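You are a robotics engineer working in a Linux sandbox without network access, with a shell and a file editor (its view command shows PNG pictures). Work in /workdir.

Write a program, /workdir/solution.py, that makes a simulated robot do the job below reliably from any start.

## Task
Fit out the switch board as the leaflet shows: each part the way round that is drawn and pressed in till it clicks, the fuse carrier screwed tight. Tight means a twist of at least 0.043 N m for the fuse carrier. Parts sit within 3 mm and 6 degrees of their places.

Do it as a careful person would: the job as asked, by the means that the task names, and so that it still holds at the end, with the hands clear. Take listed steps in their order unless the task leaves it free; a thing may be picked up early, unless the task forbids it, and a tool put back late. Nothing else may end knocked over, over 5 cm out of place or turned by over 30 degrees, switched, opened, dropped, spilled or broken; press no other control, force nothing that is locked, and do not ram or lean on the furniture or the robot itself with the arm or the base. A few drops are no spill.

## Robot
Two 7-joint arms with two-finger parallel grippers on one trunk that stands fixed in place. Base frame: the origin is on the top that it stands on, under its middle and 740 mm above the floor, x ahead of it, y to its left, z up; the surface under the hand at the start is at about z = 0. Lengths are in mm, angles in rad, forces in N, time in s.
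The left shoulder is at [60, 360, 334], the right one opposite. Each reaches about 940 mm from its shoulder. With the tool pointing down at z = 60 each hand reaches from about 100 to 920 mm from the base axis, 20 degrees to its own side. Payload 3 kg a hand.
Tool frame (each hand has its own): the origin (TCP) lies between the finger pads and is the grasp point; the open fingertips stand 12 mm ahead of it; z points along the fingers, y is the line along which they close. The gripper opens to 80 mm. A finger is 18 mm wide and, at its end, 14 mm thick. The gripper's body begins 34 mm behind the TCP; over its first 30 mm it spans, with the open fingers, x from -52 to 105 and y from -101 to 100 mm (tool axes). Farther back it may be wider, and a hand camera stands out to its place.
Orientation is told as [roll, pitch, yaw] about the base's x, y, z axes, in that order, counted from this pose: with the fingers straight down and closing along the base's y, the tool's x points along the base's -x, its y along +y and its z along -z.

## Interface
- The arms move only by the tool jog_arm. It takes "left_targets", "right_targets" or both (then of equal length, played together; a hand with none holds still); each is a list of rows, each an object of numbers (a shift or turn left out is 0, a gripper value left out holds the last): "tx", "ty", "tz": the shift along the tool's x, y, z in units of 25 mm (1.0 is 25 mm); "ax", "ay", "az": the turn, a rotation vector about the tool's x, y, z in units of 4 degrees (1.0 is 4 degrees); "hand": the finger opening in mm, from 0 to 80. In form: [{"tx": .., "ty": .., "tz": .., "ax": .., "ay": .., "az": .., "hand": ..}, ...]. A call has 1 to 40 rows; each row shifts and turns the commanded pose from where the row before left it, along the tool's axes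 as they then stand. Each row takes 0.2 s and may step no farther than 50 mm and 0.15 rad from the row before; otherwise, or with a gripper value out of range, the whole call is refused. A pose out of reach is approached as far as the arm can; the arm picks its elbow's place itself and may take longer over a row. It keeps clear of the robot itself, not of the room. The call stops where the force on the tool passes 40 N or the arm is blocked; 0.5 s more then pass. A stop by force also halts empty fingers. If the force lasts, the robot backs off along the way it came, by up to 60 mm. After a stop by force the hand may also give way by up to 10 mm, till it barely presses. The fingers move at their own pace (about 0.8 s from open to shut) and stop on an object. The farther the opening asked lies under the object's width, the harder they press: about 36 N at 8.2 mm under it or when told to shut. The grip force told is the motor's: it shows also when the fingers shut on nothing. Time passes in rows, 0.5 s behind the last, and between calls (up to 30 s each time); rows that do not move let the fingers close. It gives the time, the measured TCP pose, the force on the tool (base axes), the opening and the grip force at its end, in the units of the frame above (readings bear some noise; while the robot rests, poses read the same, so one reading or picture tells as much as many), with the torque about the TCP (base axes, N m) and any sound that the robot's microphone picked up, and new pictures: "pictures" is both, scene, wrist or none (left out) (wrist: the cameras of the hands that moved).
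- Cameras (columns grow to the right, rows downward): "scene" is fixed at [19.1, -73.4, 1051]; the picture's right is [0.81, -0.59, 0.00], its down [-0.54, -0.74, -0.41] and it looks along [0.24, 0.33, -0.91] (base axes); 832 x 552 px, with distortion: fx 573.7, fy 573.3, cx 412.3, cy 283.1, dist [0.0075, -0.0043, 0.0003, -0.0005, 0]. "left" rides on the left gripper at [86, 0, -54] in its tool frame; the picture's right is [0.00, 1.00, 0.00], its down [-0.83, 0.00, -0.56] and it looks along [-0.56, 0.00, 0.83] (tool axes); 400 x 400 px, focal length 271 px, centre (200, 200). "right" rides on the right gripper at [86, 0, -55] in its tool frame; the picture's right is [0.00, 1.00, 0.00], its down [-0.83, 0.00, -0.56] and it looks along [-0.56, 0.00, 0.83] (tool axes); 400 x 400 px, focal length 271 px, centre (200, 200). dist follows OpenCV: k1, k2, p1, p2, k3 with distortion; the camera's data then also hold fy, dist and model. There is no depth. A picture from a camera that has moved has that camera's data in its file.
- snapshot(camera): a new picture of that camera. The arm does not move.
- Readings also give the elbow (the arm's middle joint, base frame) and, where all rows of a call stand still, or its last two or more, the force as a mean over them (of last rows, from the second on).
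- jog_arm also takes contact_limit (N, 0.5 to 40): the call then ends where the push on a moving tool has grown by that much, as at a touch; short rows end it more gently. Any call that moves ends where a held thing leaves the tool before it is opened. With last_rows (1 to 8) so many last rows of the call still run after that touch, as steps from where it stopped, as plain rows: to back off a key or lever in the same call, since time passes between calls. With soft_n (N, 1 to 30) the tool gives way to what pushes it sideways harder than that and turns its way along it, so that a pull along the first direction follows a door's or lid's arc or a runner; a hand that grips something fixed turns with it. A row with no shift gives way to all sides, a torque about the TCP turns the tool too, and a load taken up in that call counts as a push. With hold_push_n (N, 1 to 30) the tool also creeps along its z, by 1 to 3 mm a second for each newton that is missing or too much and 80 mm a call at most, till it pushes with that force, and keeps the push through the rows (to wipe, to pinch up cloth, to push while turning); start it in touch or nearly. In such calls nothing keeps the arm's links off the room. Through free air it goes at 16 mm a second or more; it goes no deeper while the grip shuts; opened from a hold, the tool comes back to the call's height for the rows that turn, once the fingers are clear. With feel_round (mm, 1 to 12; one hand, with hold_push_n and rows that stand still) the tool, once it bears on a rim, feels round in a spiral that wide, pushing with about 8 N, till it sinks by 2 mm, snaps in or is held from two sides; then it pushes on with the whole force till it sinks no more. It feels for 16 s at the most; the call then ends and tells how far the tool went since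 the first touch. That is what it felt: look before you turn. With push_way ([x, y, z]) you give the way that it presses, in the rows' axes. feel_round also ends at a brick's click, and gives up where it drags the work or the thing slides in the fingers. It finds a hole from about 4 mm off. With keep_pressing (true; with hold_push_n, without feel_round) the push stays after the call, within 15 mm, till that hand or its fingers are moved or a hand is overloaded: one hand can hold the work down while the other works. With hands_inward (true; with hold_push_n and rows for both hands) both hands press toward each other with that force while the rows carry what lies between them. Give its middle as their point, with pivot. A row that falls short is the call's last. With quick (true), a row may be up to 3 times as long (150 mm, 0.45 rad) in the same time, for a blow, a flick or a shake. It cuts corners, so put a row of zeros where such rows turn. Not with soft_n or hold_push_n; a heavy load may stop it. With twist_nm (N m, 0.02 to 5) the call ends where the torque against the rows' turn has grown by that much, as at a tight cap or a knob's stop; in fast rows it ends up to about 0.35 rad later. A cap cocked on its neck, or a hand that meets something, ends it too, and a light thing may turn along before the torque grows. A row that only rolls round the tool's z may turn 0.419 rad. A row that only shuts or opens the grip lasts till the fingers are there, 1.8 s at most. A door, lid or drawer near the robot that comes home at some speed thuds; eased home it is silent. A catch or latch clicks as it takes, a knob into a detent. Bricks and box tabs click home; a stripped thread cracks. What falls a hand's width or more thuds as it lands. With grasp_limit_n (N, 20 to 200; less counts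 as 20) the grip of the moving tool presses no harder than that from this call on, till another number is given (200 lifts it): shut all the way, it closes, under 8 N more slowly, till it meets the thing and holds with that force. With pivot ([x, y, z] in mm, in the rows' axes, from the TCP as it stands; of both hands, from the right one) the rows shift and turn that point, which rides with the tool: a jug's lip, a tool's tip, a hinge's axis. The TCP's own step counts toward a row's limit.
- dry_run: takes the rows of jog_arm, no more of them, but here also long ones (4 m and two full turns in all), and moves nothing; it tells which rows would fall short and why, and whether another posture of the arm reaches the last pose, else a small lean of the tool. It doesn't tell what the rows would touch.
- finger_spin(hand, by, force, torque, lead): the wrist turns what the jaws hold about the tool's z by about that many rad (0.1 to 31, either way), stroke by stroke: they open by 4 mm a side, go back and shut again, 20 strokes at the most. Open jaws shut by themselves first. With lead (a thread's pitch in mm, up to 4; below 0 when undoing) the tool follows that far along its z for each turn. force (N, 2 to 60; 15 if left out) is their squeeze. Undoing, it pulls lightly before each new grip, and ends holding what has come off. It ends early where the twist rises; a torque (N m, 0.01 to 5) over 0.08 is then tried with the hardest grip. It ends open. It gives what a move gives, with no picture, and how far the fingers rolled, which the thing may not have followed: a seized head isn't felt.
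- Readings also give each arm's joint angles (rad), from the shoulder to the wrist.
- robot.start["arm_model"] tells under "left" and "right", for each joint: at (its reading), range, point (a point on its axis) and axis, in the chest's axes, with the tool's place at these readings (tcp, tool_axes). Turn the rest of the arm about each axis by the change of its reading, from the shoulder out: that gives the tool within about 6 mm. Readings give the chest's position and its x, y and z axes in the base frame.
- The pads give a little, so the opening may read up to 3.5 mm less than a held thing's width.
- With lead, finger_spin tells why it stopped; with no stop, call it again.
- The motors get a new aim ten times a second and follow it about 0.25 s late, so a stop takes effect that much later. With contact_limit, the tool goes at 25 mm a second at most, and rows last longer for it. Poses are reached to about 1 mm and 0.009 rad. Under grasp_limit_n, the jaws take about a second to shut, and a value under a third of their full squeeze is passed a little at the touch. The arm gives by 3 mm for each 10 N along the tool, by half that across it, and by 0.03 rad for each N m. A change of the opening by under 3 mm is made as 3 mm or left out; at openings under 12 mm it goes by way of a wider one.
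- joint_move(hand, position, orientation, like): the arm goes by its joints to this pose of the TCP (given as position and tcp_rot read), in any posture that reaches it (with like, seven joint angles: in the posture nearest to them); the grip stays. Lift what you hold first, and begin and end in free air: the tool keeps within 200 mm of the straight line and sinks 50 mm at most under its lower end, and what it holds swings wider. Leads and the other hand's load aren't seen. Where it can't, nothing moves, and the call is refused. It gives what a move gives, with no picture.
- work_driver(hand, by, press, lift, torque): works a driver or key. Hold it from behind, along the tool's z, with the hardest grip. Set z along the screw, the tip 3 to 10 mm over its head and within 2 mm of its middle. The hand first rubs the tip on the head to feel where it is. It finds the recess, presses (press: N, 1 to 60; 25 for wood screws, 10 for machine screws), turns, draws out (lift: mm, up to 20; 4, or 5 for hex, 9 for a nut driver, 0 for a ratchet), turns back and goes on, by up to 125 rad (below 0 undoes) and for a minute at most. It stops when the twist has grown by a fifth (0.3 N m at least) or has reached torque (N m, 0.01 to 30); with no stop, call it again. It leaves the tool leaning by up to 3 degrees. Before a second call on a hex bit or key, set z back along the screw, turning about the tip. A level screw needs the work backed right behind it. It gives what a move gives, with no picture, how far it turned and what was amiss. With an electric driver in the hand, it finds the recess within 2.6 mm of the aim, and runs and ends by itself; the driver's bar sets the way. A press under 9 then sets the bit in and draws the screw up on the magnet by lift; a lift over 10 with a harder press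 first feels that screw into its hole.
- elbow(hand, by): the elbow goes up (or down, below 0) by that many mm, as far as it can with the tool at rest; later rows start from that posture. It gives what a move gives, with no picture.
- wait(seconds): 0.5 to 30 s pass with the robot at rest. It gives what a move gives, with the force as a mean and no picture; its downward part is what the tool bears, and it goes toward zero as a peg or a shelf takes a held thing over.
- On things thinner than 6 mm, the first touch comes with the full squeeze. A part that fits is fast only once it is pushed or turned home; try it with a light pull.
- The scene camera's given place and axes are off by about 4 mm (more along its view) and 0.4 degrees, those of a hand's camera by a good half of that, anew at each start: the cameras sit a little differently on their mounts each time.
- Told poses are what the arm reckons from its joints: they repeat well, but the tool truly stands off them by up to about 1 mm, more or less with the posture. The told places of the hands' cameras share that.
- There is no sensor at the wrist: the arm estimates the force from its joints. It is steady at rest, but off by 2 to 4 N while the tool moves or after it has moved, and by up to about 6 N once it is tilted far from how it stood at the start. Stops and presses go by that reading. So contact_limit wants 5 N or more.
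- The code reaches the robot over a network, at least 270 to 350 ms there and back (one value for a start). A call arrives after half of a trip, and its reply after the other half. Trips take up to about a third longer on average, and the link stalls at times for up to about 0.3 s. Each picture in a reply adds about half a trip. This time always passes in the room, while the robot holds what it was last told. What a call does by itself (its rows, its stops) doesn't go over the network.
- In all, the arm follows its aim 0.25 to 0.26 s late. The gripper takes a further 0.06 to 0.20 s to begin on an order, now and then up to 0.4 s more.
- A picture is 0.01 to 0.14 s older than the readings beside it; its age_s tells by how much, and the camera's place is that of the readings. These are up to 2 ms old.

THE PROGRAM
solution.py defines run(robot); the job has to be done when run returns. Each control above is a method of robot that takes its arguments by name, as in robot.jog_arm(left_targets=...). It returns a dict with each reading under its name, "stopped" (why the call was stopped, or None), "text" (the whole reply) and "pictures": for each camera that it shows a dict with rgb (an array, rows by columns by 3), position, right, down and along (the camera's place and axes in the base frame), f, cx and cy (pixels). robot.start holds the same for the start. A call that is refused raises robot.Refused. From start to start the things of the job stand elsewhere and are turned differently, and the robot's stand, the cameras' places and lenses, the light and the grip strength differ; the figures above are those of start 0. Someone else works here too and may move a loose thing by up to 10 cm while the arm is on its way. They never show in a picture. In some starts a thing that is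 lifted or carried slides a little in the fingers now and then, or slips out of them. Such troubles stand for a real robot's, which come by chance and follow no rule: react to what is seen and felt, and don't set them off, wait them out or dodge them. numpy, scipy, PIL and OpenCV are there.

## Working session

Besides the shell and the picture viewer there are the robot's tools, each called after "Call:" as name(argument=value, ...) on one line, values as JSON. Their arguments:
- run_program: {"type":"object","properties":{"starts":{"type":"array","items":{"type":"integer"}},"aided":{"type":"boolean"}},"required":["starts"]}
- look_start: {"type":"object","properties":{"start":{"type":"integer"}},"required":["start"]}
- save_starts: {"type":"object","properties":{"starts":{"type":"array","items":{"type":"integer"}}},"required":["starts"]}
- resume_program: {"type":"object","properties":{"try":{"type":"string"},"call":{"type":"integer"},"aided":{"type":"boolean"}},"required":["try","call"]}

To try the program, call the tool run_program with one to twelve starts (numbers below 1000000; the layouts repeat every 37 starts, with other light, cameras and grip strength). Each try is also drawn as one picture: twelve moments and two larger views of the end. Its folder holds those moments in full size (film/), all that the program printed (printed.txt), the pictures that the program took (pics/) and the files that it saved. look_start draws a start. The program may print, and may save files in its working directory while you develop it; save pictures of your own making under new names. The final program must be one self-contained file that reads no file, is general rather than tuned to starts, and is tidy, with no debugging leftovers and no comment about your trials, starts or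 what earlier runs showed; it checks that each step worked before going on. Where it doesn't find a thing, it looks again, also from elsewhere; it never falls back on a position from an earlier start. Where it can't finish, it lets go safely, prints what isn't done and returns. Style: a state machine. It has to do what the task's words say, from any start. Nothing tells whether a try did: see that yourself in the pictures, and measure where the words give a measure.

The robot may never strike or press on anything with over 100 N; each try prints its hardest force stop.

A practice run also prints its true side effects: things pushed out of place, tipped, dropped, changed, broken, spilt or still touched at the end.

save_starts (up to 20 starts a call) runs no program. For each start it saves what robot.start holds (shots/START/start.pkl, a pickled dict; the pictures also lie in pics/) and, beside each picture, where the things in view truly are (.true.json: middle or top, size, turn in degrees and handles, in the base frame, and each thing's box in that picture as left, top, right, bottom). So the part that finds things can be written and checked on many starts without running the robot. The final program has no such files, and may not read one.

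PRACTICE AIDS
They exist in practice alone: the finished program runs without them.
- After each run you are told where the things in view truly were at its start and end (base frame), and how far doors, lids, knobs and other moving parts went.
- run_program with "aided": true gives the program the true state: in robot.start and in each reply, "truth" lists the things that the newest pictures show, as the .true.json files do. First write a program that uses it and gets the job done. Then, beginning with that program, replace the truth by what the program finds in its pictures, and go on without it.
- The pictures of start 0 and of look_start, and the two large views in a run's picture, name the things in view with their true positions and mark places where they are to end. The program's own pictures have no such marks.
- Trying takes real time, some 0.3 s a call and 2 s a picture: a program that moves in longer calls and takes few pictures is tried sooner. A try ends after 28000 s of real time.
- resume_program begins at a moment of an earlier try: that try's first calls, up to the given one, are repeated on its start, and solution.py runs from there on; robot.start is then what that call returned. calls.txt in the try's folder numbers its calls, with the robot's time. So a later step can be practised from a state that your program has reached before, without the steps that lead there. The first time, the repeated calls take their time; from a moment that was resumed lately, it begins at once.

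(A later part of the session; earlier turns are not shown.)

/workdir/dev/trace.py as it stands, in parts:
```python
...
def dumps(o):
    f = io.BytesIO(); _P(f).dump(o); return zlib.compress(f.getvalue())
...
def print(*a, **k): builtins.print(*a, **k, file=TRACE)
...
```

```bash
cd /workdir && cat src/40_plan.py
```

```text
# ----------------------------------------------------------------------------
# The leaflet's steps, and the grips that serve them
# ----------------------------------------------------------------------------

class Step:
    """One part and its seat, in the frame of the box."""

    def __init__(self, kind, column=0.0, row=0.0, height=0.0, depth=BODY, turns=1):
        self.kind, self.depth = kind, depth
        self.seats = [shift(column * PITCH, row * ROW, DECK + height) @ turn(Z, 2 * np.pi * k / turns)
                      for k in range(turns)]


STEPS = [Step("grid plate", depth=RIM, turns=2),
         *[Step("white switch", column, 1) for column in (-2.5, -1.5, -0.5, 0.5)],
         Step("fan regulator", 2, 1),
         Step("socket", -2, -1),
         Step("red switch", -0.5, -1),
         Step("pilot lamp", 0.5, -1, turns=2),
         Step("fuse holder", 1.5, -1),
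         Step("charging port", 2.5, -1, turns=2),
         Step("fuse carrier", 1.5, -1, height=FLANGE + 1.5, depth=21.5, turns=12),
         Step("knob", 2, 1, height=FLANGE + 1, depth=10.0, turns=12)]


def board(steps):
    """The shape of the box with the parts of these steps on it."""
    solids = list(SHAPES["back box"].solids)
    for step in steps:
        hidden = -PLATE_THICK if step.kind == "grid plate" else 0
        solids += [(apply(step.seats[0], points), paint) for points, paint in SHAPES[step.kind].solids
                   if points[:, 2].max() > hidden]
    return Shape(solids, spacing=3.0)


class Way(collections.namedtuple("Way", "cost thing hand grip width posture purpose goal spare",
                                 defaults=[None] * 7 + [()])):
    """How a thing is to be taken, what is done with it next, where it may go and what space it must leave free."""

    def __lt__(self, other):
        return self.cost < other.cost

    def __bool__(self):
        return bool(np.isfinite(self.cost))


NO_WAY = Way(np.inf)
DEAD_END = 30.0
HOVER = 70.0
SPARE = 14.0
CAP, KNOB = 16.0, 27.0
BAR = 2 * ROW - SLOT
TILTS = (0, -8, 8, -16, 16, -24, 24, -31, 33, 43, 53)
MEETINGS = [shift(x, y, z) for z in (130, 180) for x in (420, 380, 340) for y in (0, -70, 90)]


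def front_grips(kind):
    """The part's poses in the tool frame with which it can be fitted, and its width there."""
    if kind == "grid plate":
        return [inv(shift(s * PITCH / 2, 0, -1.5) @ turn(Z, yaw) @ DOWN) for s in (-1, 1) for yaw in (0, np.pi)], BAR
    if kind == "knob":
        return [inv(shift(z=13) @ turn(Z, yaw * DEG) @ DOWN) for yaw in range(0, 360, 30)], KNOB
    if kind == "fuse carrier":
        return [inv(shift(z=18) @ turn(Z, yaw * DEG) @ DOWN) for yaw in range(0, 360, 30)], CAP
    return [inv(shift(z=12.5) @ turn(Z, yaw) @ DOWN) for yaw in (0, np.pi)], FLANGE_LENGTH


def extent(shape, axis):
    return abs(axis) @ (shape.high - shape.low)


def from_above(point, closing, tilt=0.0, tips=2.0):
    """The tool's pose that closes along a level line over a point, with its fingertips at a given height."""
    closing = unit(closing * (1, 1, 0))
    height = tips + FINGERTIP * np.cos(tilt) + 9 * abs(np.sin(tilt))
    return frame(np.cross(closing, -Z), closing, -Z, (*point[:2], height)) @ turn(Y, tilt)


def side_grip(kind, pose):
    """For a part that lies on its side: the grip that leaves its face to the other hand, and its width there."""
    closing = np.cross(Z, pose[:3, 2])
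    if kind == "fuse carrier":
        return inv(from_above(apply(pose, (0, 0, -3)), closing)) @ pose, CAP
    across = abs(closing @ pose[:3, 0]) > 0.7
    width = extent(SHAPES[kind], X) - 3 if across else BODY_LENGTH
    point = apply(pose, (0, 0, -12.5))
    return inv(from_above(point, closing, tips=max(point[2] - 9, 2))) @ pose, width


def taking_grip(kind, side):
    """The front grip with which the other hand takes a part out of a side grip, and its width there."""
    toward = unit(inv(side)[:3, 2] * (1, 1, 0))
    if kind != "fuse carrier":
        toward = np.round(toward)
    grips, width = front_grips(kind)
    grip = inv(frame(toward, np.cross(-Z, toward), -Z, inv(grips[0])[:3, 3]))
    return grip, width if kind == "fuse carrier" else extent(SHAPES[kind], grip[1, :3])


def heading(thing):
    """The bearing of a module's most level axis, or of a round part's own."""
    axis = abs(thing.pose[2, :3]).argmin() if thing.kind in MODULES else 2
    return np.arctan2(thing.pose[1, axis], thing.pose[0, axis])


def slant(thing, closing):
    """The angle by which fingers that close along a line meet a small part's faces askew."""
    cosines = np.minimum(abs(closing @ thing.pose[:3, :3]), 1)
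    return np.arccos(cosines.max() if thing.kind in MODULES else max(cosines[2], min(norm(cosines[:2]), 1)))


def carrying_grips(thing, done):
    """(doubt, grip, width) for carrying a thing to another place, the least doubtful first."""
    if thing.kind == "board" and done > 3:
        return [(0, grip @ inv(STEPS[3].seats[0]), FLANGE_LENGTH) for grip in front_grips(STEPS[3].kind)[0]]
    if thing.kind in ("grid plate", "board"):
        return [(0, grip @ shift(z=-DECK * (thing.kind == "board")), BAR) for grip in front_grips("grid plate")[0]]
    if thing.kind == "back box":
        return [(0, inv(turn(Z, k * np.pi / 2) @ shift((PLATE_SIZE[k % 2] - WALL) / 2, 0, BOX_HEIGHT - 8)
                        @ turn(Z, yaw * DEG) @ DOWN), WALL) for k in range(4) for yaw in (-90, 90)]
    pose, grips = thing.pose, []
    bulk = apply(pose, thing.shape.bulk)
    for yaw in range(0, 360, 15):
        closing, beside = turn(Z, heading(thing) + yaw * DEG)[:3, :2].T
        span, breadth = apply(pose, thing.shape.corners) @ closing, bulk @ beside
        skew = np.interp(slant(thing, closing) / DEG, (7, 15, 45), (0, 2.5, 3))
        for offset, depth, tilt in itertools.product((0, -0.25, 0.25), (18, 11, 7)[:2 + thing.askew], TILTS):
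            point = (closing * (span.min() + np.ptp(span) / 2)
                     + beside * (breadth.min() + np.ptp(breadth) * (0.5 + offset)))
            tool = from_above(point, closing, tilt * DEG, max(bulk[:, 2].max() - depth, 2))
            doubt = skew + abs(tilt) / 50 + 2 * abs(offset) + (18 - depth) / 12
            grips.append((doubt, inv(tool) @ pose, 4 * np.ceil(np.ptp(span) / 4)))
    return sorted(grips, key=lambda grip: grip[0])


def wrong_way_up(kind, pose):
    return pose[2, 2] < (0.9 if kind == "knob" else -0.5)


def rests_for(thing):
    """How a thing may be laid down: as it lies or, if it lies the wrong way up, tipped so far that it topples on."""
    pose = thing.pose
    if thing.kind in BIG_PARTS:
        return [np.eye(4)]
    tipped = [turn(turn(Z, heading(thing) + yaw * DEG)[:3, 0], 70 * DEG) @ pose for yaw in range(0, 360, 90)]
    return [pose] + [rest for rest in tipped if wrong_way_up(thing.kind, pose) and rest[2, 2] > pose[2, 2] + 0.4]


def approach(tool):
    """The short path to a grasp or a seat."""
    return [tool @ shift(z=-HOVER), tool @ shift(z=-HOVER / 3), tool]


class Planner:
    """Weighs which thing is taken next, by which hand and how, and where it goes."""

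    def __init__(self, room, hands):
        self.room, self.hands, self.site = room, hands, None

    def grasp_costs(self, hand, thing, poses, grips, width):
        """Costs and postures for taking a thing from poses, or leaving it there; more where the camera can't see it."""
        paths = np.reshape([approach(pose @ inv(grip)) for pose, grip in zip(poses, grips)], (-1, 3, 4, 4))
        costs, postures = hand.reach(paths, hand_balls(min(width + SPARE, OPEN)), ignore=[thing])
        if thing.kind in SMALL_PARTS and len(paths):
            middles = np.array([apply(pose, thing.shape.middle) for pose in poses])
            costs += 0.7 * self.room.base.obstacle().hides(middles[:, None], (paths[:, :2] @ CAMERA)[..., :3, 3]).sum(1)
        return costs, postures

    def seating(self, hand, step, grip):
        """Cost, posture and seat for fitting a part that is held so."""
        balls = np.vstack([hand_balls(54), load_balls(SHAPES[step.kind], grip)])
        paths = [approach(self.room.base.pose @ seat @ inv(grip)) for seat in step.seats]
        costs, postures = hand.reach(paths, balls, self.room.things)
        costs[1:] += 0.5 * (len(step.seats) == 2 and step.kind != "grid plate")
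        return costs.min(), postures[costs.argmin()], step.seats[costs.argmin()]

    def meeting(self, giver, side, taking):
        """Cost, postures and the part's pose for a handover, both hands leaning to their own sides."""
        lean = turn(Z, -giver.side * np.pi / 2) @ DOWN @ turn(Y, -45 * DEG) @ side
        poses = [place @ lean for place in MEETINGS]
        given, giving = giver.reach([[pose @ inv(side), pose @ inv(side) @ shift(z=-HOVER)] for pose in poses],
                                    hand_balls(OPEN), wanted=25)
        taken, postures = giver.partner.reach([approach(pose @ inv(taking)) for pose in poses],
                                              hand_balls(OPEN), wanted=25)
        costs = given + taken + [pose[2, 3] / 200 + sum(
            thing.obstacle().distance(pose[:3, 3] * (1, 1, 0) + 30 * Z) < 50
            for thing in self.room.things if thing.kind in BIG_PARTS) for pose in poses]
        best = costs.argmin()
        return costs[best], giving[best], postures[best], poses[best]

    def direct(self, step, thing, poses):
        """For each pose of a part, the best way to its seat."""
        best = [NO_WAY] * len(poses)
        if wrong_way_up(thing.kind, poses[0]) or thing.askew and thing.kind in SMALL_PARTS:
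            return best
        for hand in self.hands:
            if poses[0][2, 2] > 0.9:
                (grips, width), purpose = front_grips(thing.kind), State.INSERT
                ways = [(grip, self.seating(hand, step, grip)[0]) for grip in grips]
            else:
                (grip, width), purpose = side_grip(thing.kind, poses[0]), State.HAND_OVER
                taking, _ = taking_grip(thing.kind, grip)
                ways = [(grip, min(self.seating(hand.partner, step, taking)[0], 4.0)
                         + (4 if abs(taking[1, 1]) < 0.9 and thing.kind != "fuse carrier" else 0))]
            for grip, later in ways:
                if np.isfinite(later):
                    costs, postures = self.grasp_costs(hand, thing, poses, [grip] * len(poses), width)
                    best = [min(old, Way(cost + later, thing, hand, grip, width, posture, purpose))
                            for old, cost, posture in zip(best, costs, postures)]
        return best

    def pickups(self, thing, rest=None):
        """The best ways to lift a thing from where it lies, if asked so that it can be laid down another way."""
        ways, grips, balls = [], carrying_grips(thing, self.room.done), hand_balls(OPEN)
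        if rest is not None and thing.kind in SMALL_PARTS:
            tools = rested(thing.shape, rest, (0, 0)) @ inv([grip for _, grip, _ in grips])
            grips = list(itertools.compress(grips, clearance(placed(tools, balls), balls[:, 3], []) > 0))
        for start in range(0, len(grips), 130):
            if ways and min(ways).cost < grips[start][0] + 0.6:
                break
            some = sorted(grips[start:start + 130], key=lambda grip: grip[2])
            for width, group in itertools.groupby(some, key=lambda grip: grip[2]):
                doubts, alike, _ = zip(*group)
                for hand in self.hands:
                    costs, postures = self.grasp_costs(hand, thing, [thing.pose] * len(alike), alike, width)
                    ways += [Way(cost, thing, hand, grip, width, posture, State.SET_DOWN)
                             for cost, grip, posture in zip(costs + doubts, alike, postures) if np.isfinite(cost)]
        return sorted(ways)[:6]

    def free_poses(self, thing, rest, obstacles):
        """Poses on the bench with the most room round them, those between the arms first."""
        cell = 10
        xs, ys = np.arange(100, 620, cell), np.arange(-340, self.room.edge, cell)
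        points = np.stack(np.broadcast_arrays(xs[:, None], ys, 10.0), -1)
        room = np.float32(np.min([obstacle.distance(points) for obstacle in obstacles], 0))
        points = points[(points[..., 0] > 190) & (points[..., 0] < 520)]
        poses = []
        for yaw in range(0, 360, 45 if thing.kind in BIG_PARTS else 30):
            pose = rested(thing.shape, turn(Z, yaw * DEG) @ rest, (0, 0))
            outline = points[:, None] + apply(pose, load_balls(thing.shape, np.eye(4))[:, :3])
            free = sample(room, (outline[..., 1::-1] - (ys[0], xs[0])) / cell).min(1) - 14
            merit = np.where(free > 4, np.minimum(free, 60) - 0.08 * norm(points - (370, 40, 10)), -np.inf)
            for _ in range(6):
                if np.isfinite(merit.max()):
                    place = points[merit.argmax()]
                    poses.append(shift(*place[:2]) @ pose)
                    merit[norm(points - place) < 60] = -np.inf
        return poses

    def plate_costs(self):
        """For each hand, how awkward it is to take the plate: where it lies, or where the other hand can put it."""
        plate = next((thing for thing in self.room.things if thing.kind == "grid plate"), None)
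        if plate is None:
            return np.zeros(len(self.hands))
        grips = front_grips(plate.kind)[0]
        places = [plate.pose, *self.free_poses(plate, plate.pose, self.room.obstacles([plate]))]
        poses = np.repeat(places, len(grips), 0)
        costs = np.array([self.grasp_costs(hand, plate, poses, itertools.cycle(grips), BAR)[0] for hand in self.hands])
        costs = costs.reshape(len(self.hands), -1, len(grips)).min(2)
        return np.minimum(np.minimum(costs[:, 0], 1 + costs.max(0).min()), 8) / 2

    def board_costs(self, poses):
        """How awkward the work is with the box at each of these poses, also if it gets shifted a little."""
        poses = np.array(poses)
        costs = self.seat_costs(poses)
        for offset in 8 * np.array([X, -X, Y, -Y]):
            left = costs < 4
            if left.any():
                costs[left] = np.clip(self.seat_costs(shift(*offset) @ poses[left]), costs[left], 4)
        return costs

    def seat_costs(self, poses):
        """How awkward the seats are to reach and the carrier to turn, with the box at each of these poses."""
        balls, spin = hand_balls(CAP + 8), np.array(STEPS[-2].seats) @ inv(front_grips("fuse carrier")[0][0])
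        free = clearance(placed(poses[:, None] @ spin, balls), balls[:, 3], self.room.leaflets).min(1)
        worst = np.where(free > 8, 0.0, np.inf)
        for step in self.room.steps:
            grips, left = front_grips(step.kind)[0][:4], np.isfinite(worst)
            paths = [approach(raised(pose, 5) @ step.seats[0] @ inv(grip)) for pose in poses[left] for grip in grips]
            costs = np.array([hand.reach(paths, hand_balls(54), self.room.things)[0] for hand in self.hands])
            if step.kind == "grid plate":
                costs += self.plate_costs()[:, None]
            worst[left] = np.maximum(worst[left], costs.min(0).reshape(-1, len(grips)).min(1))
        return worst

    def loose_parts(self):
        return [thing for thing in self.room.things if thing.kind in SMALL_PARTS and thing.kind != "fuse stand"]

    def in_the_way(self, pose):
        """The loose parts that lie where the box would stand at this pose."""
        site = Obstacle.between(SHAPES["back box"].low, SHAPES["back box"].high, pose=pose)
        return [part for part in self.loose_parts() if site.distance(part.obstacle().corners()).min() < 8]

    def destinations(self, thing, rest, spare):
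        """Poses at which a thing may be left, and what each costs from there on."""
        room = self.room
        poses = self.free_poses(thing, rest, room.obstacles([thing]) + list(spare))
        if thing is room.base:
            if thing in room.things:
                poses += self.free_poses(thing, rest, room.obstacles([thing] + self.loose_parts()) + list(spare))
            elif not self.in_the_way(self.site):
                poses.append(self.site)
            clearing = [0.7 * len(self.in_the_way(pose)) for pose in poses]
            return poses, self.board_costs(poses) + clearing if poses else []
        if wrong_way_up(thing.kind, rest) or thing.askew:
            return poses, np.full(len(poses), 14 - 10 * max(rest[2, 2], -0.95) * wrong_way_up(thing.kind, rest))
        step = next(step for step in room.steps if step.kind == thing.kind)
        return poses, np.minimum([way.cost for way in self.direct(step, thing, poses)], DEAD_END) if poses else []

    def detour(self, thing, spare=()):
        """The best way to carry a thing to a better place, or to turn it over."""
        ways = [NO_WAY]
        for rest in rests_for(thing):
            starts = self.pickups(thing, rest)
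            poses, later = self.destinations(thing, rest, spare) if starts else ([], [])
            for way in starts if poses else []:
                costs = self.grasp_costs(way.hand, thing, poses, [way.grip] * len(poses), way.width)[0] + later
                ways.append(way._replace(cost=way.cost + 1 + costs.min(), goal=poses[costs.argmin()], spare=spare))
        return min(ways)

    def rescue(self):
        """The way to lay a thing on the bench that has fallen on something else; the plate is fitted from there."""
        return min([self.detour(thing) for thing in self.room.things if thing.askew and thing.kind != "grid plate"],
                   default=NO_WAY)

    def move_board(self):
        """The way to carry the board to a better place, or first a part that lies there."""
        way = self.detour(self.room.base)
        if not way:
            return self.make_room(self.room.base)
        self.site, spare = way.goal, [Obstacle.between((-100, -90, 0), (100, 90, 60), 10, way.goal)]
        return min([self.detour(part, spare) for part in self.in_the_way(way.goal)], default=way)

    def make_room(self, thing):
        """The way to carry off a neighbour that keeps the hands from a thing, the culprit first if there is one."""
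        room, spare = self.room, [Obstacle(shift(*thing.middle), (0, 0, 0), 150)]
        fixed = [thing] + [other for other in room.things if other.kind == "fuse stand"] + [room.base] * (room.done > 1)
        distances = {other: thing.obstacle().distance(other.obstacle().corners()).min() + 200 * (other is room.base)
                     for other in room.things if other not in fixed and other.obstacle().distance(thing.middle) < 160}
        near = sorted(distances, key=distances.get)
        for other in itertools.chain((other for other in near if self.frees(thing, [other])), near):
            way = self.detour(other, spare)
            if way:
                self.site = way.goal
                return way
        return NO_WAY

    def frees(self, thing, others, base=None):
        """Whether a thing can be lifted well once others are gone, if given with another shape on the box."""
        things, shape = self.room.things, self.room.base.shape
        self.room.things, self.room.base.shape = [each for each in things if each not in others], base or shape
        ways = self.pickups(thing)
        self.room.things, self.room.base.shape = things, shape
        return bool(ways) and ways[0].cost < (4 if base is None else 3)

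    def preparation(self):
        """While the board is bare: the way to move it if it stands badly, or a part that it would shut in."""
        room, finished = self.room, board(STEPS[:-2])
        if self.board_costs([room.base.pose])[0] > 3:
            return self.move_board()
        loose = [thing for thing in room.things if thing is not room.base and thing.kind != "fuse stand"]
        for thing in self.loose_parts():
            if room.base.obstacle().distance(thing.middle) < 170 and not self.frees(thing, loose, finished):
                way = self.detour(thing)
                way = way if way.cost < 7 else self.make_room(thing) or way
                if way:
                    return way
        return NO_WAY

    def next_way(self, parts):
        """The best way to bring one of these parts nearer to its seat."""
        step = self.room.steps[0]
        grips = front_grips(step.kind)[0]
        if np.isinf([self.seating(hand, step, grip)[0] for hand in self.hands for grip in grips]).all():
            return self.move_board()
        way = min(self.direct(step, thing, [thing.pose])[0] for thing in parts)
        if way.cost > 3.5:
            way = min(way, *[self.detour(thing) for thing in parts])
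        return way if way.cost < DEAD_END else min(self.make_room(thing) for thing in parts) or way

    def viewpoint(self, place, side):
        """Cost, hand, posture and pose for a free look at a place, if possible from a given side."""
        poses = np.array([shift(*place) @ turn(Z, yaw * DEG) @ DOWN @ turn(Y, tilt * DEG) @ shift(z=-distance)
                          for distance in (190, 240) for tilt in (0, -20) for yaw in range(0, 360, 30)])
        eyes = (poses @ CAMERA)[:, :3, 3]
        extra = norm(eyes - place) / 95
        extra += [5 * any(screen.hides(place[None], eye)[0] for screen in self.room.screens()
                          if screen.distance(place) > 0) for eye in eyes]
        extra -= 3 * unit(eyes - place) @ side
        options = []
        for hand in self.hands:
            costs, postures = hand.reach(poses[:, None], hand.balls(), wanted=25)
            hindered = hand.load.kind in BIG_PARTS if hand.load else hand.partner.load is not None
            costs += extra + 0.3 * abs(postures - hand.joints).max(1) + (0, 20 if hand.load else 10)[hindered]
            options.append((costs.min(), hand, postures[costs.argmin()], poses[costs.argmin()]))
        return min(options, key=lambda option: option[0])
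```

```bash
cd /workdir && cat src/50_job.py
```

```text
# ----------------------------------------------------------------------------
# The job
# ----------------------------------------------------------------------------

State = enum.Enum("State", "RISE SURVEY CHOOSE FETCH HAND_OVER SET_DOWN INSERT PRESS SCREW VERIFY "
                           "RECOVER LOOK_AROUND FINISH END")

TOURS = {"right": [(360, -230, 0), (360, 0, 0), (240, -10, 180), (330, -200, 180)],
         "left": [(360, 210, 0), (360, 440, 0), (360, 670, 0), (330, 700, 180), (370, 480, 180), (350, 240, 180),
                  (240, 130, 180)]}
PUSH = 29.0
IN_SEAT = (1, 1, 2, 0.01, 0.01, 0.01)
PATIENCE, CHORES = 14, 14


class Job:
    """The state machine. Each state is a method that gives the next state."""

    def __init__(self, robot):
        readings = dict(robot.start)
        chest = frame(*readings["chest axes"], readings["chest position"])
        arms = {name: Kinematics(readings["arm_model"][name], chest) for name in TOURS}
        self.room = Room([arm.shoulder for arm in arms.values()], readings["pictures"]["scene"]["position"])
        self.hands = [Hand(name, arm, robot, readings, self.room) for name, arm in arms.items()]
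        for hand, partner in zip(self.hands, self.hands[::-1]):
            hand.partner = partner
        self.planner = Planner(self.room, self.hands)
        self.way = self.seat = self.purpose = self.worker = self.setback = self.rest = self.place = None
        self.setbacks = self.chores = self.surveys = 0
        self.put_in = self.caught = self.looked = False
        self.pushes, self.turned = 0, 0.0

    def work(self):
        state = State.RISE
        while state is not State.END:
            try:
                state = getattr(self, state.name.lower())()
            except Exception as error:
                print(f"{state.name}: {error}")
                self.setbacks += 1
                self.setback = error if isinstance(error, Setback) else Setback(error)
                state = State.END if state is State.FINISH else State.RECOVER

    @property
    def step(self):
        return self.room.steps[0]

    @property
    def holder(self):
        return next((hand for hand in self.hands if hand.load is not None), None)

    @property
    def held(self):
        """The parts that are neither loose nor fitted."""
        return [hand.load for hand in self.hands if hand.load is not None] + self.room.steps[:1] * self.put_in

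    def go(self, hand, posture, pose):
        """Takes a hand to a pose, with the other arm out of its way."""
        self.worker = hand
        hand.partner.park()
        hand.travel(posture, pose)

    # Finding things

    def rise(self):
        for hand in self.hands:
            hand.slide(raised(hand.pose, 100), 40)
        return State.SURVEY

    def survey(self):
        views = []
        for hand in self.hands:
            own = []
            for x, y, heading in TOURS[hand.name]:
                poses = np.array([shift(x + dx, y, 245 + dz) @ turn(Z, (heading + 50 * self.surveys + yaw) * DEG) @ DOWN
                                  for dx, dz in ((0, 0), (-40, 0), (40, 0), (0, 50)) for yaw in (0, -25, 25)])
                costs, postures = hand.reach(poses[:, None], hand.balls(), wanted=20)
                best = (costs + np.arange(len(poses)) / 4).argmin()
                own += self.look_from(costs[best], hand, postures[best], poses[best])
            if hand.bench is None:
                calibrate(hand, own)
            views += own
        self.room.find_big_parts(views, self.held)
        if not self.surveys:
            self.room.chart_furniture(views)
        if self.setbacks > 6:
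            self.room.things = [thing for thing in self.room.things if thing.sure or thing.kind in BIG_PARTS]
        others = self.room.find_small_parts(views, self.held)
        if not self.surveys:
            self.room.clutter = others
        self.surveys += 1
        return State.CHOOSE

    def look_around(self):
        views, place = [], self.place * (1, 1, 0)
        for yaw in (0, 120, 240):
            side = turn(Z, (yaw + 50 * self.setbacks) * DEG)[:3, 0]
            views += self.look_from(*self.planner.viewpoint(place, side))
        if views:
            self.room.find_big_parts(views, self.held, place)
            self.room.find_small_parts(views, self.held, place)
        self.looked = True
        return State.CHOOSE

    def look_from(self, cost, hand, posture, pose):
        """The picture from a pose, in a list that is empty if there is no way there."""
        try:
            if np.isfinite(cost):
                self.go(hand, posture, pose)
                return [hand.behind_load(hand.look())]
        except Setback as setback:
            if setback.place is not None:
                raise
        return []

    # Deciding

    def choose(self):
        room = self.room
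        if not room.steps:
            return State.FINISH
        if room.base not in room.things + self.held:
            raise Missing("the back box is not in sight")
        if self.holder:
            return self.purpose
        if self.put_in:
            return State.VERIFY
        parts = [thing for thing in room.things if thing.kind == self.step.kind]
        lost = room.fallen & set(room.missing([])) if self.setbacks < 4 else ()
        if lost or not parts:
            raise Missing(f"no {min(lost, default=self.step.kind)} is in sight")
        early = room.done < 2 and self.chores < CHORES - 5
        self.way = self.planner.rescue() or early and self.planner.preparation() or self.planner.next_way(parts)
        if not self.way or self.chores > CHORES:
            raise Setback(f"neither hand can bring the {self.step.kind} to its seat", parts[0].middle)
        return State.FETCH

    # Handling

    def fetch(self):
        _, thing, hand, grip, width, posture, purpose, _, _ = self.way
        kind, planned = thing.kind, thing.pose @ inv(grip)
        self.go(hand, posture, approach(planned)[0])
        hand.set_fingers(min(width + SPARE, OPEN))
        hand.snags.append(posture)
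        for distance in (HOVER / 3, 0.0):
            view = self.room.past_screens(hand.look(), thing)
            hidden = thing.kind in SMALL_PARTS and view.shows(apply(thing.pose, thing.shape.bulk)).mean() < 0.3
            if not (hidden or thing.follow([view], 0.42 if distance else 0.3) or self.looked and not distance):
                raise Setback(f"the {kind} is not where it was", thing.middle)
            facing = thing.pose[2, 2] > 0.9 and thing.pose[:3, 2] @ unit(view.eye - thing.middle) > 0.6
            if facing and not hidden and not thing.askew:
                self.room.read_face(thing, view)
            goal = thing.pose @ inv(grip)
            if thing.kind != kind or gap(goal, planned) > 6 or norm(twist(goal, planned)[3:]) > 0.15:
                hand.snags.pop()
                hand.slide(approach(planned)[0])
                return State.CHOOSE
            hand.ease(goal @ shift(z=-distance), f"the {kind}")
        hand.close_on(thing, width, width / 2 if purpose is State.SET_DOWN else 4.0)
        hand.snags.pop()
        self.room.things.remove(thing)
        self.rest = rests_for(thing)[0] if self.way.goal is None else self.way.goal
        self.purpose, self.looked = purpose, False
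        thing.askew = kind in SMALL_PARTS and (thing.askew or abs(self.rest[2, 2] - thing.pose[2, 2]) > 0.2)
        hand.slide(approach(goal)[0])
        hand.check_load()
        return State.CHOOSE

    def hand_over(self):
        giver, taker, thing = self.holder, self.holder.partner, self.holder.load
        taking, width = taking_grip(thing.kind, giver.grip)
        cost, giving, posture, pose = self.planner.meeting(giver, giver.grip, taking)
        if not np.isfinite(cost):
            self.purpose = State.SET_DOWN
            raise Setback("the hands have no room to meet")
        self.go(giver, giving, pose @ inv(giver.grip))
        giver.measure_grip(giver.look())
        thing.pose = giver.pose @ giver.grip
        self.worker = taker
        taker.set_fingers(min(width + 18, OPEN))
        taker.travel(posture, approach(thing.pose @ inv(taking))[0])
        for distance in (HOVER / 3, 0.0):
            giver.check_load()
            thing.pose, _ = fit(thing.shape, thing.pose, [taker.look()], (2, 1, 2, 0.01, 0.06, 0.01), giver.pose,
                                backdrop=None)
            taker.ease(thing.pose @ inv(taking) @ shift(z=-distance), f"the {thing.kind}")
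        taker.close_on(thing, width)
        giver.let_go(22)
        giver.withdraw(HOVER)
        taker.check_load()
        taker.measure_grip(taker.look())
        self.rest = np.eye(4)
        fits = abs(taker.grip[1, 1]) > 0.9 or thing.kind == "fuse carrier"
        self.purpose = State.INSERT if fits and thing.kind == self.step.kind else State.SET_DOWN
        return State.CHOOSE

    def set_down(self):
        hand, thing = self.holder, self.holder.load
        poses, later = self.planner.destinations(thing, self.rest, self.way.spare)
        costs, postures = self.planner.grasp_costs(hand, thing, poses, [hand.grip] * len(poses), hand.opening)
        if not np.isfinite(costs + later).any():
            self.way = self.way._replace(spare=())
            raise Setback(f"there is no room to set the {thing.kind} down")
        best = (costs + later).argmin()
        self.go(hand, postures[best], approach(poses[best] @ inv(hand.grip))[0])
        goal = poses[best] @ inv(hand.grip)
        if thing.kind in SMALL_PARTS and hand.measure_grip(hand.look()):
            goal = raised(goal, -apply(goal @ hand.grip, thing.shape.corners)[:, 2].min())
        hand.feel_to(goal @ shift(z=-3), 4.0)
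        hand.check_load()
        doubt = 18 if thing.askew else 6
        if gap(hand.pose, goal) > doubt + 3:
            raise Setback(f"something lies where the {thing.kind} was to go", poses[best][:3, 3])
        hand.lower(doubt)
        hand.let_go()
        thing.pose = rested(thing.shape, poses[best], thing.middle)
        hand.withdraw(HOVER)
        self.chores += 1
        if thing.askew:
            self.room.fallen.add(thing.kind)
            self.place = thing.middle
            return State.LOOK_AROUND
        self.room.things.append(thing)
        return State.CHOOSE

    # Fitting

    def aim(self, height):
        """The tool's pose that holds the part this high over its seat."""
        return self.room.base.pose @ self.seat @ shift(z=height) @ inv(self.worker.grip)

    def height(self):
        return twist(self.aim(0) @ self.worker.grip, self.worker.pose @ self.worker.grip)[2]

    def insert(self):
        hand, step, base = self.holder, self.step, self.room.base
        cost, posture, self.seat = self.planner.seating(hand, step, hand.grip)
        if not np.isfinite(cost):
            return State.SET_DOWN
        self.worker = hand
        planned = self.aim(HOVER)
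        self.go(hand, posture, planned)
        hand.snags.append(posture)
        for height in (step.depth + 15, step.depth + 2):
            view = hand.look()
            if not hand.measure_grip(view) or step.kind in MODULES and not hand.load.sure:
                self.purpose = State.SET_DOWN
                raise Setback(f"the {step.kind} sits badly in the fingers")
            hidden = step.kind == "grid plate" and (self.looked or gap(view.tool, planned) > 20)
            if not (hidden or base.follow([hand.behind_load(view)], 0.33 if self.looked else 0.42)):
                raise Setback("the board is not where it was", base.middle)
            if hand.load.kind != step.kind or norm(twist(self.aim(HOVER), planned)[3:]) > 0.5:
                self.purpose = State.INSERT if hand.load.kind == step.kind else State.SET_DOWN
                hand.snags.pop()
                hand.slide(planned)
                return State.CHOOSE
            hand.ease(self.aim(height), "the seat")
        hand.snags.pop()
        hand.settle(self.aim(height))
        hand.sounds = ""
        self.enter(hand, step)
        if step.kind != "fuse carrier":
            hand.press(PUSH)
        part = hand.let_go(8)
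        self.put_in, self.pushes, self.turned = True, 0, 0.0
        if step.kind == "fuse carrier":
            return State.SCREW
        if step.kind == "grid plate":
            base.kind, base.shape, self.seat = "board", board([step]), step.seats[0]
            base.pose = rested(base.shape, turn(Z, np.arctan2(part.pose[1, 0], part.pose[0, 0])), part.middle)
        hand.withdraw(HOVER)
        self.caught = hand.snapped
        return State.VERIFY

    def enter(self, hand, step):
        """Lowers the part into its seat, feeling round for the opening if it stands on the rim."""
        entered = 5.0 if step.kind == "fuse carrier" else step.depth - 4.5
        hand.slide(self.aim(0), 3.0, contact_limit=TOUCH + 1)
        if self.height() > entered:
            hand.press(10, steps=int((self.height() - entered) / 3) + 3)
        if self.height() > entered:
            hand.jog([{}] * 3, hold_push_n=10.0, feel_round=3.5)
        hand.check_load()
        if self.height() > entered:
            hand.withdraw(HOVER - self.height())
            self.purpose = State.SET_DOWN if self.setbacks % 3 == 2 else State.INSERT
            puzzling = self.setbacks % 3 == 1 or not self.room.done
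            raise Setback(f"the {step.kind} did not enter its seat", self.room.base.middle if puzzling else None)

    def press(self):
        """Pushes a part home with the fingertips."""
        hand, kind = self.worker, self.step.kind
        top = SHAPES[kind].bulk[:, 2].max() if kind in SMALL_PARTS else 0.0
        aside = -12.0 if "switch" in kind else 0.0
        goal = hand.upright(apply(self.room.base.pose @ self.seat, (0, aside, top + FINGERTIP)))
        hand.set_fingers(14 if kind == "fan regulator" else 0)
        hand.ease(raised(goal, self.step.depth + 4), f"the {kind}")
        hand.sounds = ""
        hand.slide(raised(goal, -3), 3.0, contact_limit=TOUCH)
        hand.press(PUSH + 3)
        self.pushes += 1
        flush = hand.pose[2, 3] < goal[2, 3] + 1 and self.room.base.pose[2, 3] < 2.5
        hand.withdraw(HOVER)
        self.caught = hand.snapped or flush and self.pushes > 2
        return State.VERIFY

    def screw(self):
        """Turns the carrier down its thread till it meets the twist twice running."""
        hand = self.worker
        hand.set_fingers(CAP + 9)
        hand.ease(hand.upright(apply(self.room.base.pose @ self.seat, (0, 0, 18))), "the fuse carrier")
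        rises = 0
        for _ in range(5):
            angle, risen = hand.spin(7.0)
            self.turned, rises = self.turned + angle, rises + 1 if risen else 0
            if rises == 2 or not angle + risen:
                break
        self.caught = rises == 2 and self.turned > np.pi
        if rises and not self.caught:
            hand.spin(-self.turned - 1)
            self.turned = 0.0
        hand.set_fingers(CAP + 12)
        hand.withdraw(HOVER)
        return State.VERIFY

    def hover(self):
        """Brings an empty hand over the seat, unless one is there."""
        above = raised(self.room.base.pose @ self.seat, HOVER)
        if gap(self.worker.pose @ shift(z=FINGERTIP), above) > 30:
            options = [(hand, grip, *self.planner.seating(hand, self.step, grip))
                       for hand in self.hands for grip in front_grips(self.step.kind)[0]]
            hand, grip, cost, posture, seat = min(options, key=lambda option: option[2])
            if not np.isfinite(cost):
                raise Setback(f"neither hand reaches the {self.step.kind} in its seat")
            self.go(hand, posture, raised(self.room.base.pose @ seat, HOVER) @ inv(grip))
        return self.worker

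    def verify(self):
        """A part is fitted once it has clicked or is tight, and a picture shows it in its seat."""
        room, kind, hand = self.room, self.step.kind, self.hover()
        view = hand.look()
        if not room.base.follow([view], 0.45):
            if kind == "grid plate" and not self.caught:
                self.take_back()
            raise Setback("the board is not where it was", room.base.middle)
        seat = room.base.pose @ self.seat
        guesses = [raised(seat, height) for height in (0, 4, 8)]
        _, support = best_fit(SHAPES[kind], guesses, [view], IN_SEAT, seat, backdrop=None)
        if not self.caught:
            if support < 0.4 or self.pushes > 2:
                self.take_back()
                raise Setback(f"the {kind} is not in its seat", seat[:3, 3])
            self.setbacks += 1
            return State.FINISH if self.setbacks > PATIENCE else State.SCREW if kind == "fuse carrier" else State.PRESS
        if support < 0.2:
            raise Setback(f"the {kind} does not show in its seat", seat[:3, 3])
        if kind == "grid plate":
            room.base.pose = arrow_way(seat, [view]) @ shift(z=-DECK)
        room.done += 1
        room.base.shape = board(STEPS[:room.done])
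        self.put_in = self.caught = False
        self.setbacks = self.chores = 0
        return State.CHOOSE

    # Trouble

    def take_back(self):
        """Counts the part that was put in as loose again, to be looked for and lifted off."""
        base = self.room.base
        self.put_in = False
        if self.step.kind == "grid plate":
            base.kind, base.shape = "back box", SHAPES["back box"]
            base.pose = rested(base.shape, base.pose, base.middle)
        self.room.fallen.add(self.step.kind)

    def recover(self):
        if self.setbacks > PATIENCE:
            return State.FINISH
        hand = self.worker
        if hand is not None:
            _, free, lowest = hand.headroom(hand.joints[None])
            if free[0] < 10 or lowest[0] < 45:
                hand.withdraw(50)
        if isinstance(self.setback, Missing) or self.setbacks % 5 == 0 and not self.holder:
            return State.SURVEY
        self.place = self.setback.place
        return State.CHOOSE if self.place is None else State.LOOK_AROUND

    def finish(self):
        for step in self.room.steps:
            print(f"Not done: the {step.kind} is not fitted.")
        if self.holder:
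            hand = self.holder
            try:
                self.set_down()
            except Setback:
                hand.lower(hand.pose[2, 3])
                hand.set_fingers(min(hand.opening + 10, OPEN))
                hand.load = None
                hand.withdraw(HOVER)
        for hand in self.hands:
            hand.park()
        return State.END


def run(robot):
    Job(robot).work()
```

```bash
cd /workdir && for s in 98 111 114 117 120 126; do echo "== $s"; cat runs/035_start$s/printed.txt | head -30; done
```

```text
== 98
END #640 1272s fitted 13 cpu 71
== 111
END #803 1954s fitted 13 cpu 424
== 114
END #630 1237s fitted 13 cpu 95
== 117
END #742 1499s fitted 13 cpu 124
== 120
END #678 1439s fitted 13 cpu 153
== 126
END #609 1207s fitted 13 cpu 110
```

```bash
cd /workdir && for s in 98 111 114 117 120 126; do echo "== $s"; grep -iE "setback|!!|slip|error|touch|not " runs/035_start$s/trace.txt | head -20; done; cat dev/trace.py | head -80
```

```text
== 98
INSERT: the white switch slipped out of the fingers
INSERT: the white switch slipped out of the fingers
   #463 jog_arm stopped in row 3 (right hand): it sank and bears again, or is held from two sides; the com {'the right tool went since the first touch': [-0.2, -0.1, -13.4]} F [-0.2, 1.0, 1.3] w 45.1
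== 111
INSERT: the grid plate slipped out of the fingers
   #424 jog_arm None {'the right tool went since the first touch': [1.4, 2.9, -0.3]} F [-1.7, -2.1, 7.6] w 45.0
INSERT: the socket did not enter its seat
FETCH: the right hand touched something on its way to the pilot lamp
FETCH: the charging port slipped out of the fingers
FETCH: the fuse carrier slipped out of the fingers
   #743 jog_arm stopped in row 3 (right hand): it sank and bears again, or is held from two sides; the com {'the right tool went since the first touch': [-1.3, -1.7, -17.3]} F [1.6, -1.8, 1.4] w 14.8
== 114
HAND_OVER: the white switch slipped out of the fingers
FETCH: the red switch is not where it was
FETCH: the red switch slipped out of the fingers
== 117
FETCH: the white switch slipped out of the fingers
FETCH: the left hand touched something on its way to the grid plate
SET_DOWN: the fuse holder slipped out of the fingers
   #651 jog_arm stopped in row 3 (left hand): it sank and bears again, or is held from two sides; the comm {'the left tool went since the first touch': [-0.1, 0.3, -7.1]} F [1.0, 0.4, 0.6] w 45.3
== 120
FETCH: the white switch is not where it was
== 126
   #458 jog_arm stopped in row 3 (left hand): it sank and bears again, or is held from two sides; the comm {'the left tool went since the first touch': [0.0, -0.4, -7.7]} F [-0.1, -0.9, 0.4] w 45.0
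   #529 jog_arm stopped in row 3 (left hand): it sank and bears again, or is held from two sides; the comm {'the left tool went since the first touch': [-0.4, 0.3, -12.8]} F [0.0, -1.2, 1.2] w 45.0
   #574 jog_arm stopped in row 3 (right hand): it sank and bears again, or is held from two sides; the com {'the right tool went since the first touch': [-4.4, -2.4, -17.8]} F [-0.3, 0.7, 1.9] w 14.5


# ---- development tracing ----
import pickle, io, base64, zlib, time, traceback
np.set_printoptions(suppress=True, linewidth=200, precision=2)
G = globals()
class _P(pickle.Pickler):
    def persistent_id(s, o):
        if isinstance(o, _R): return 'robot'
        if isinstance(o, State): return 'state ' + o.name
        if isinstance(o, type) and G.get(o.__name__) is o: return 'cls ' + o.__name__
        if isinstance(o, Shape):
            for k, v in SHAPES.items():
                if v is o: return 'shape ' + k
        if isinstance(o, dict) and 'rgb' in o: return 'none'
class _U(pickle.Unpickler):
    robot = None
    def persistent_load(s, p):
        a, _, b = p.partition(' ')
        return {'robot': lambda: s.robot, 'state': lambda: State[b], 'cls': lambda: G[b], 'shape': lambda: SHAPES[b], 'none': lambda: None}[a]()
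def dumps(o):
    f = io.BytesIO(); _P(f).dump(o); return zlib.compress(f.getvalue())
def loads(b, robot=None):
    u = _U(io.BytesIO(zlib.decompress(b))); u.robot = robot; return u.load()
class _R:
    def __init__(s, robot): s.r, s.n, s.start, s.Refused, s.truth, s.state, s.looks, s.saves, s.clock = robot, 0, robot.start, robot.Refused, None, '', [], {}, 0
    def __getattr__(s, name):
        def call(**kw):
            r = getattr(s.r, name)(**kw)
            s.n += 1
            s.truth = r.get('truth'); s.clock = r.get('clock', s.clock)
            if name == 'joint_move' and abs(np.array(r[kw['hand'] + '_joint angles']) - kw['like']).max() > 0.25: print('   #%d POSTURE' % s.n, np.array(kw['like']), r[kw['hand'] + '_joint angles'])
            if name != 'snapshot':
                odd = {k: v for k, v in r.items() if 'joints allow' not in k and not k.startswith('stopped') and k not in ('text', 'stops so far', 'pictures', 'truth', 'clock', 'stopped') and not k.startswith(('left_', 'right_', 'chest', 'stopped in'))}
                if odd or r.get('stopped') or 'hold_push_n' in kw or name not in ('jog_arm', 'joint_move'):
                    h = kw.get('hand') or ('left' if 'left_targets' in kw else 'right')
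                    print('   #%d' % s.n, name, str(r.get('stopped'))[:90], odd, 'F', r.get(h + '_force'), 'w', r.get(h + '_gripper_width'))
            return r
        return call
import builtins
TRACE = io.StringIO()
def print(*a, **k): builtins.print(*a, **k, file=TRACE)
def true_near(robot, p):
    T = [t for t in robot.truth or [] if norm(np.array(t['centre']) - p) < 25]
    return [(t['name'], (np.array(t['centre']) - p).round(1).tolist(), t['yaw'], t.get('tilt')) for t in T]
def install(job, R):
    look, follow, grip = Hand.look, Thing.follow, Hand.measure_grip
    def _look(h):
        v = look(h)
        R.looks.append(dict(n=R.n, hand=h.name, state=R.state, pose=h.pose, opening=h.opening, mount=h.mount, bench=h.bench, truth=R.truth,
                            load=h.load and h.load.kind, grip=h.grip, step=job.room.steps and job.room.steps[0].kind, done=job.room.done))
        return v
    def _follow(t, views, *a, **k):
        p = t.pose; n0 = len(FITS); ok = follow(t, views, *a, **k); d = twist(p, t.pose)
        if R.state in ('FETCH', 'INSERT', 'VERIFY', 'PRESS') or not ok: print('   #%d follow' % R.n, t.kind, ok, np.array(FITS[n0:]), (t.pose - p)[:3, 3], '%.1f' % (norm(d[3:]) / DEG), true_near(R, t.middle) if VERBOSE else '')
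        return ok
    def _grip(h, *a, **k):
        p = h.grip; n0 = len(FITS); r = grip(h, *a, **k); d = twist(np.eye(4), h.grip @ inv(p))
        print('   #%d grip' % R.n, np.array(FITS[n0:] if len(FITS) - n0 < 4 else [FITS[n0], max(FITS[n0:]), FITS[-1]]), (h.grip - p)[:3, 3], d[3:] / DEG)
        return r
    f0, t0 = G['fit'], G['tell_apart']
    def _fit(*a, **k):
        r = f0(*a, **k); FITS.append(r[1]); return r
    def _tell(*a, **k):
        r = t0(*a, **k); FITS.append(-max(x[1] for x in r.values())); return r
    b0, m0, press, enter = G['best_fit'], G['face_match'], Hand.press, Job.enter
    def _best(*a, **k):
        r = b0(*a, **k)
        if R.state == 'VERIFY' and a[3] is IN_SEAT: print('   seen %.2f' % r[1], twist(a[4], r[0]), job.caught)
        return r
    def _face(*a):
        r = m0(*a); FITS.append(-r); return r
    def _press(h, limit, **k):
        press(h, limit, **k)
        if R.state == 'INSERT': print('   nudged' if limit < 15 else '   pressed', twist(h.pose, job.aim(0)), h.sounds)
        else: print('   pressed again', h.pose[2, 3], h.sounds)
    def _enter(j, hand, step):
        try: enter(j, hand, step)
        finally:
            if hand.load: print('   entered', twist(hand.pose, j.aim(0)))
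```

View /workdir/runs/035_start117/film.png

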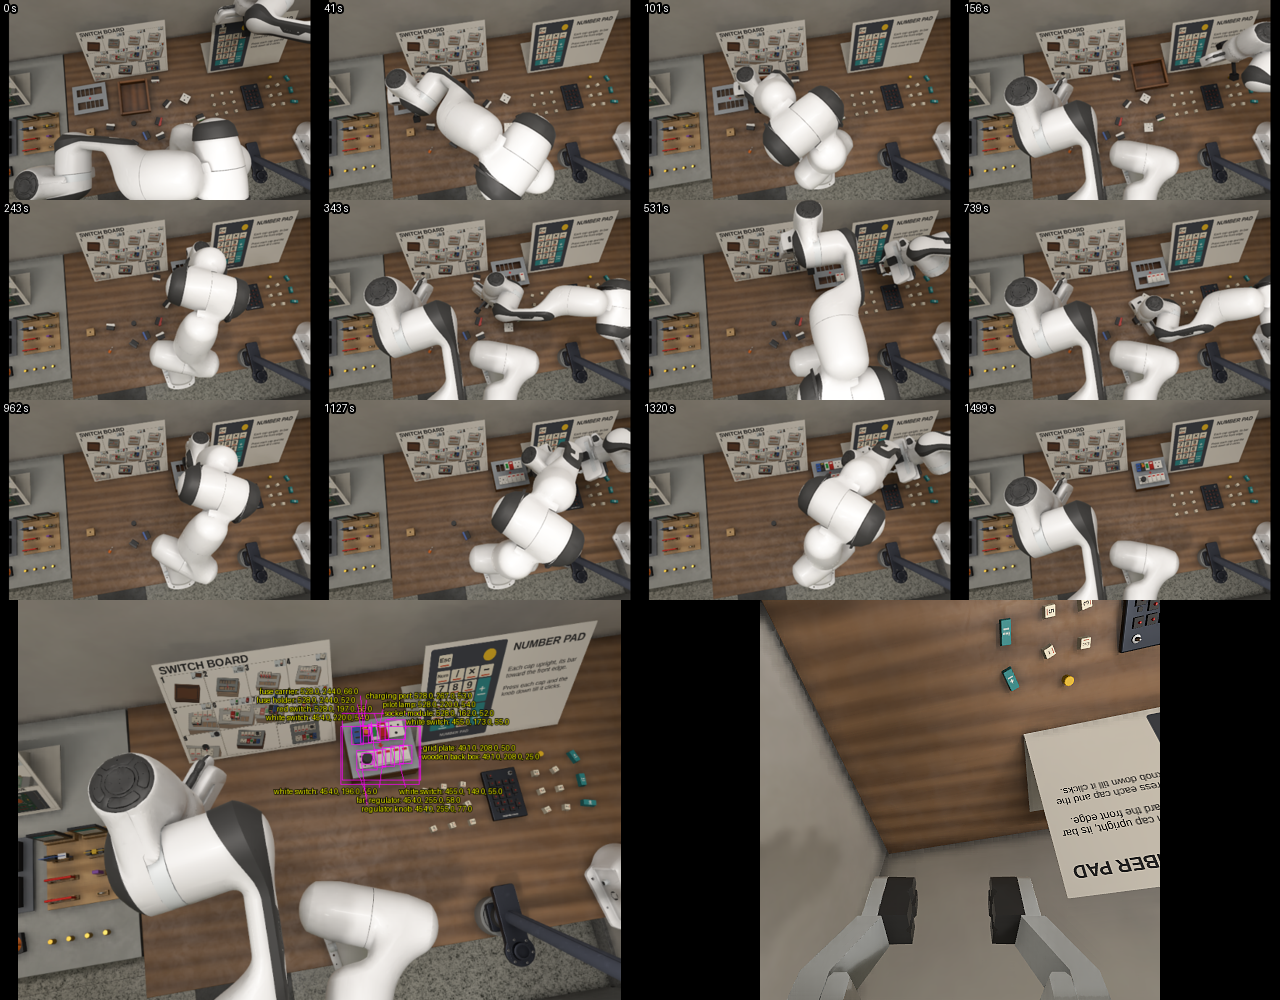

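View /workdir/start0/pics/000_scene.png

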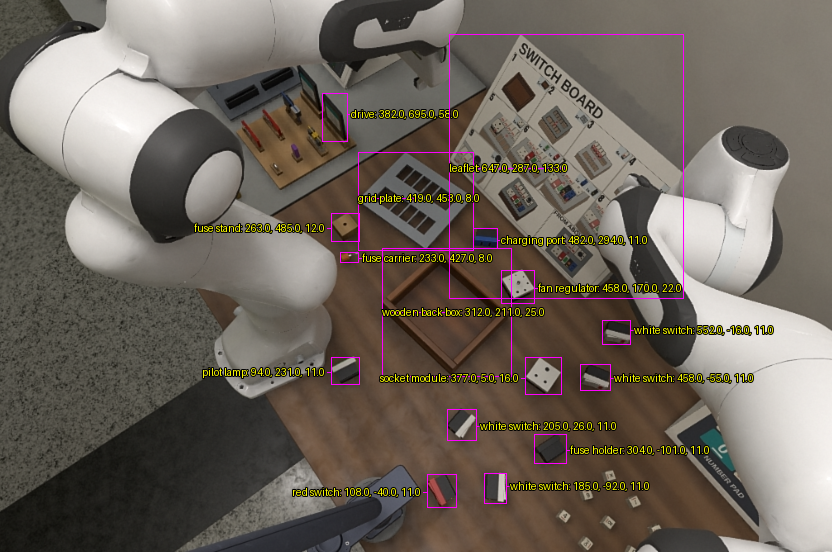

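```bash
cd /workdir && ls shots/0/pics start0/pics tmp | head -60; python3 -c "
import json
d=json.load(open('shots/0/pics/000_scene.true.json'))
print(json.dumps(d)[:2500])"
```

```text
shots/0/pics:
000_left.json
000_left.png
000_left.true.json
000_right.json
000_right.png
000_right.true.json
000_scene.json
000_scene.png
000_scene.true.json

start0/pics:
000_left.json
000_left.png
000_right.json
000_right.png
000_scene.json
000_scene.png

tmp:
a.png
a.py
b.png
c.png
c.py
cls.py
col.py
f.py
h.py
j.py
k.py
m0.png
m1.png
m2.png
mos.py
mounts.pkl
obst.txt
p.py
p0.txt
p1.txt
pads.py
rect.py
stat.py
tw.py
{"time_s": 0.0, "things": [{"name": "wooden back box", "centre": [312.0, 211.0, 25.0], "size": [184.0, 160.0, 50.0], "yaw": -82.0, "tilt": 0, "foot_top_z": [0.0, 50.0], "box": [382, 248, 511, 376]}, {"name": "grid plate", "centre": [419.0, 453.0, 8.0], "size": [184.0, 160.0, 16.0], "yaw": -75.0, "tilt": 0, "foot_top_z": [0.0, 16.0], "box": [358, 152, 473, 250]}, {"name": "white switch", "centre": [458.0, -55.0, 11.0], "size": [23.0, 46.0, 36.0], "yaw": 30.0, "tilt": 86, "foot_top_z": [-2.0, 24.0], "box": [580, 364, 610, 390]}, {"name": "white switch", "centre": [205.0, 26.0, 11.0], "size": [23.0, 46.0, 36.0], "yaw": 102.0, "tilt": 86, "foot_top_z": [-2.0, 24.0], "box": [447, 409, 476, 440]}, {"name": "white switch", "centre": [185.0, -92.0, 11.0], "size": [23.0, 46.0, 36.0], "yaw": 137.0, "tilt": 86, "foot_top_z": [-2.0, 24.0], "box": [484, 473, 506, 503]}, {"name": "white switch", "centre": [552.0, -16.0, 11.0], "size": [23.0, 46.0, 36.0], "yaw": 38.0, "tilt": 86, "foot_top_z": [-2.0, 24.0], "box": [602, 320, 630, 344]}, {"name": "fan regulator", "centre": [458.0, 170.0, 22.0], "size": [46.0, 46.0, 43.0], "yaw": -100.0, "tilt": 0, "foot_top_z": [0.0, 43.0], "box": [501, 270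, 534, 303]}, {"name": "socket module", "centre": [377.0, 5.0, 16.0], "size": [46.0, 46.0, 32.0], "yaw": -74.0, "tilt": 0, "foot_top_z": [0.0, 32.0], "box": [525, 357, 561, 394]}, {"name": "red switch", "centre": [108.0, -40.0, 11.0], "size": [23.0, 46.0, 36.0], "yaw": -10.0, "tilt": 86, "foot_top_z": [-2.0, 24.0], "box": [427, 474, 456, 507]}, {"name": "pilot lamp", "centre": [94.0, 231.0, 11.0], "size": [23.0, 46.0, 34.0], "yaw": -98.0, "tilt": 86, "foot_top_z": [-2.0, 24.0], "box": [331, 357, 359, 384]}, {"name": "fuse holder", "centre": [304.0, -101.0, 11.0], "size": [23.0, 46.0, 32.0], "yaw": -95.0, "tilt": 86, "foot_top_z": [-2.0, 23.0], "box": [534, 434, 566, 463]}, {"name": "charging port", "centre": [482.0, 294.0, 11.0], "size": [23.0, 46.0, 32.0], "yaw": 47.0, "tilt": 86, "foot_top_z": [-2.0, 23.0], "box": [473, 228, 497, 248]}, {"name": "fuse carrier", "centre": [233.0, 427.0, 8.0], "size": [16.0, 16.0, 35.0], "yaw": -14.0, "tilt": 90, "foot_top_z": [0.0, 16.0], "box": [340, 252, 358, 262]}, {"name": "drive", "centre": [382.0, 695.0, 58.0], "size": [7.0, 70.0, 100.0], "yaw": -180.0, "tilt": 0, "foot_top_z": [8.0, 108.0], "box": [322, 93, 347, 141]}, {"name": "leaflet", "centre": [647.0, 287.0, 133.0], "size": [420.0, 193.0, 265.0], "yaw": -88.0, "tilt": 0, "foot_top_z": [0.0,
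```

```bash
cd /workdir && cat src/*.py > solution.py && python3 -c "import ast;ast.parse(open('solution.py').read())" && python3 -m pyflakes solution.py 2>/dev/null | head; awk 'length>120' solution.py | head; grep -nE "truth|open\(|pickle|start [0-9]|trial|run [0-9]" solution.py | head; md5sum solution.py; cp solution.py dev/final_036.py
```

```text
1390:    def in_the_open(self, joints):
1404:            joints = joints[self.in_the_open(joints)]
1434:        stops = list(stops[self.in_the_open(stops)])
bced5b6d4756fbdbf86ac3fe8cc65f51  solution.py
```

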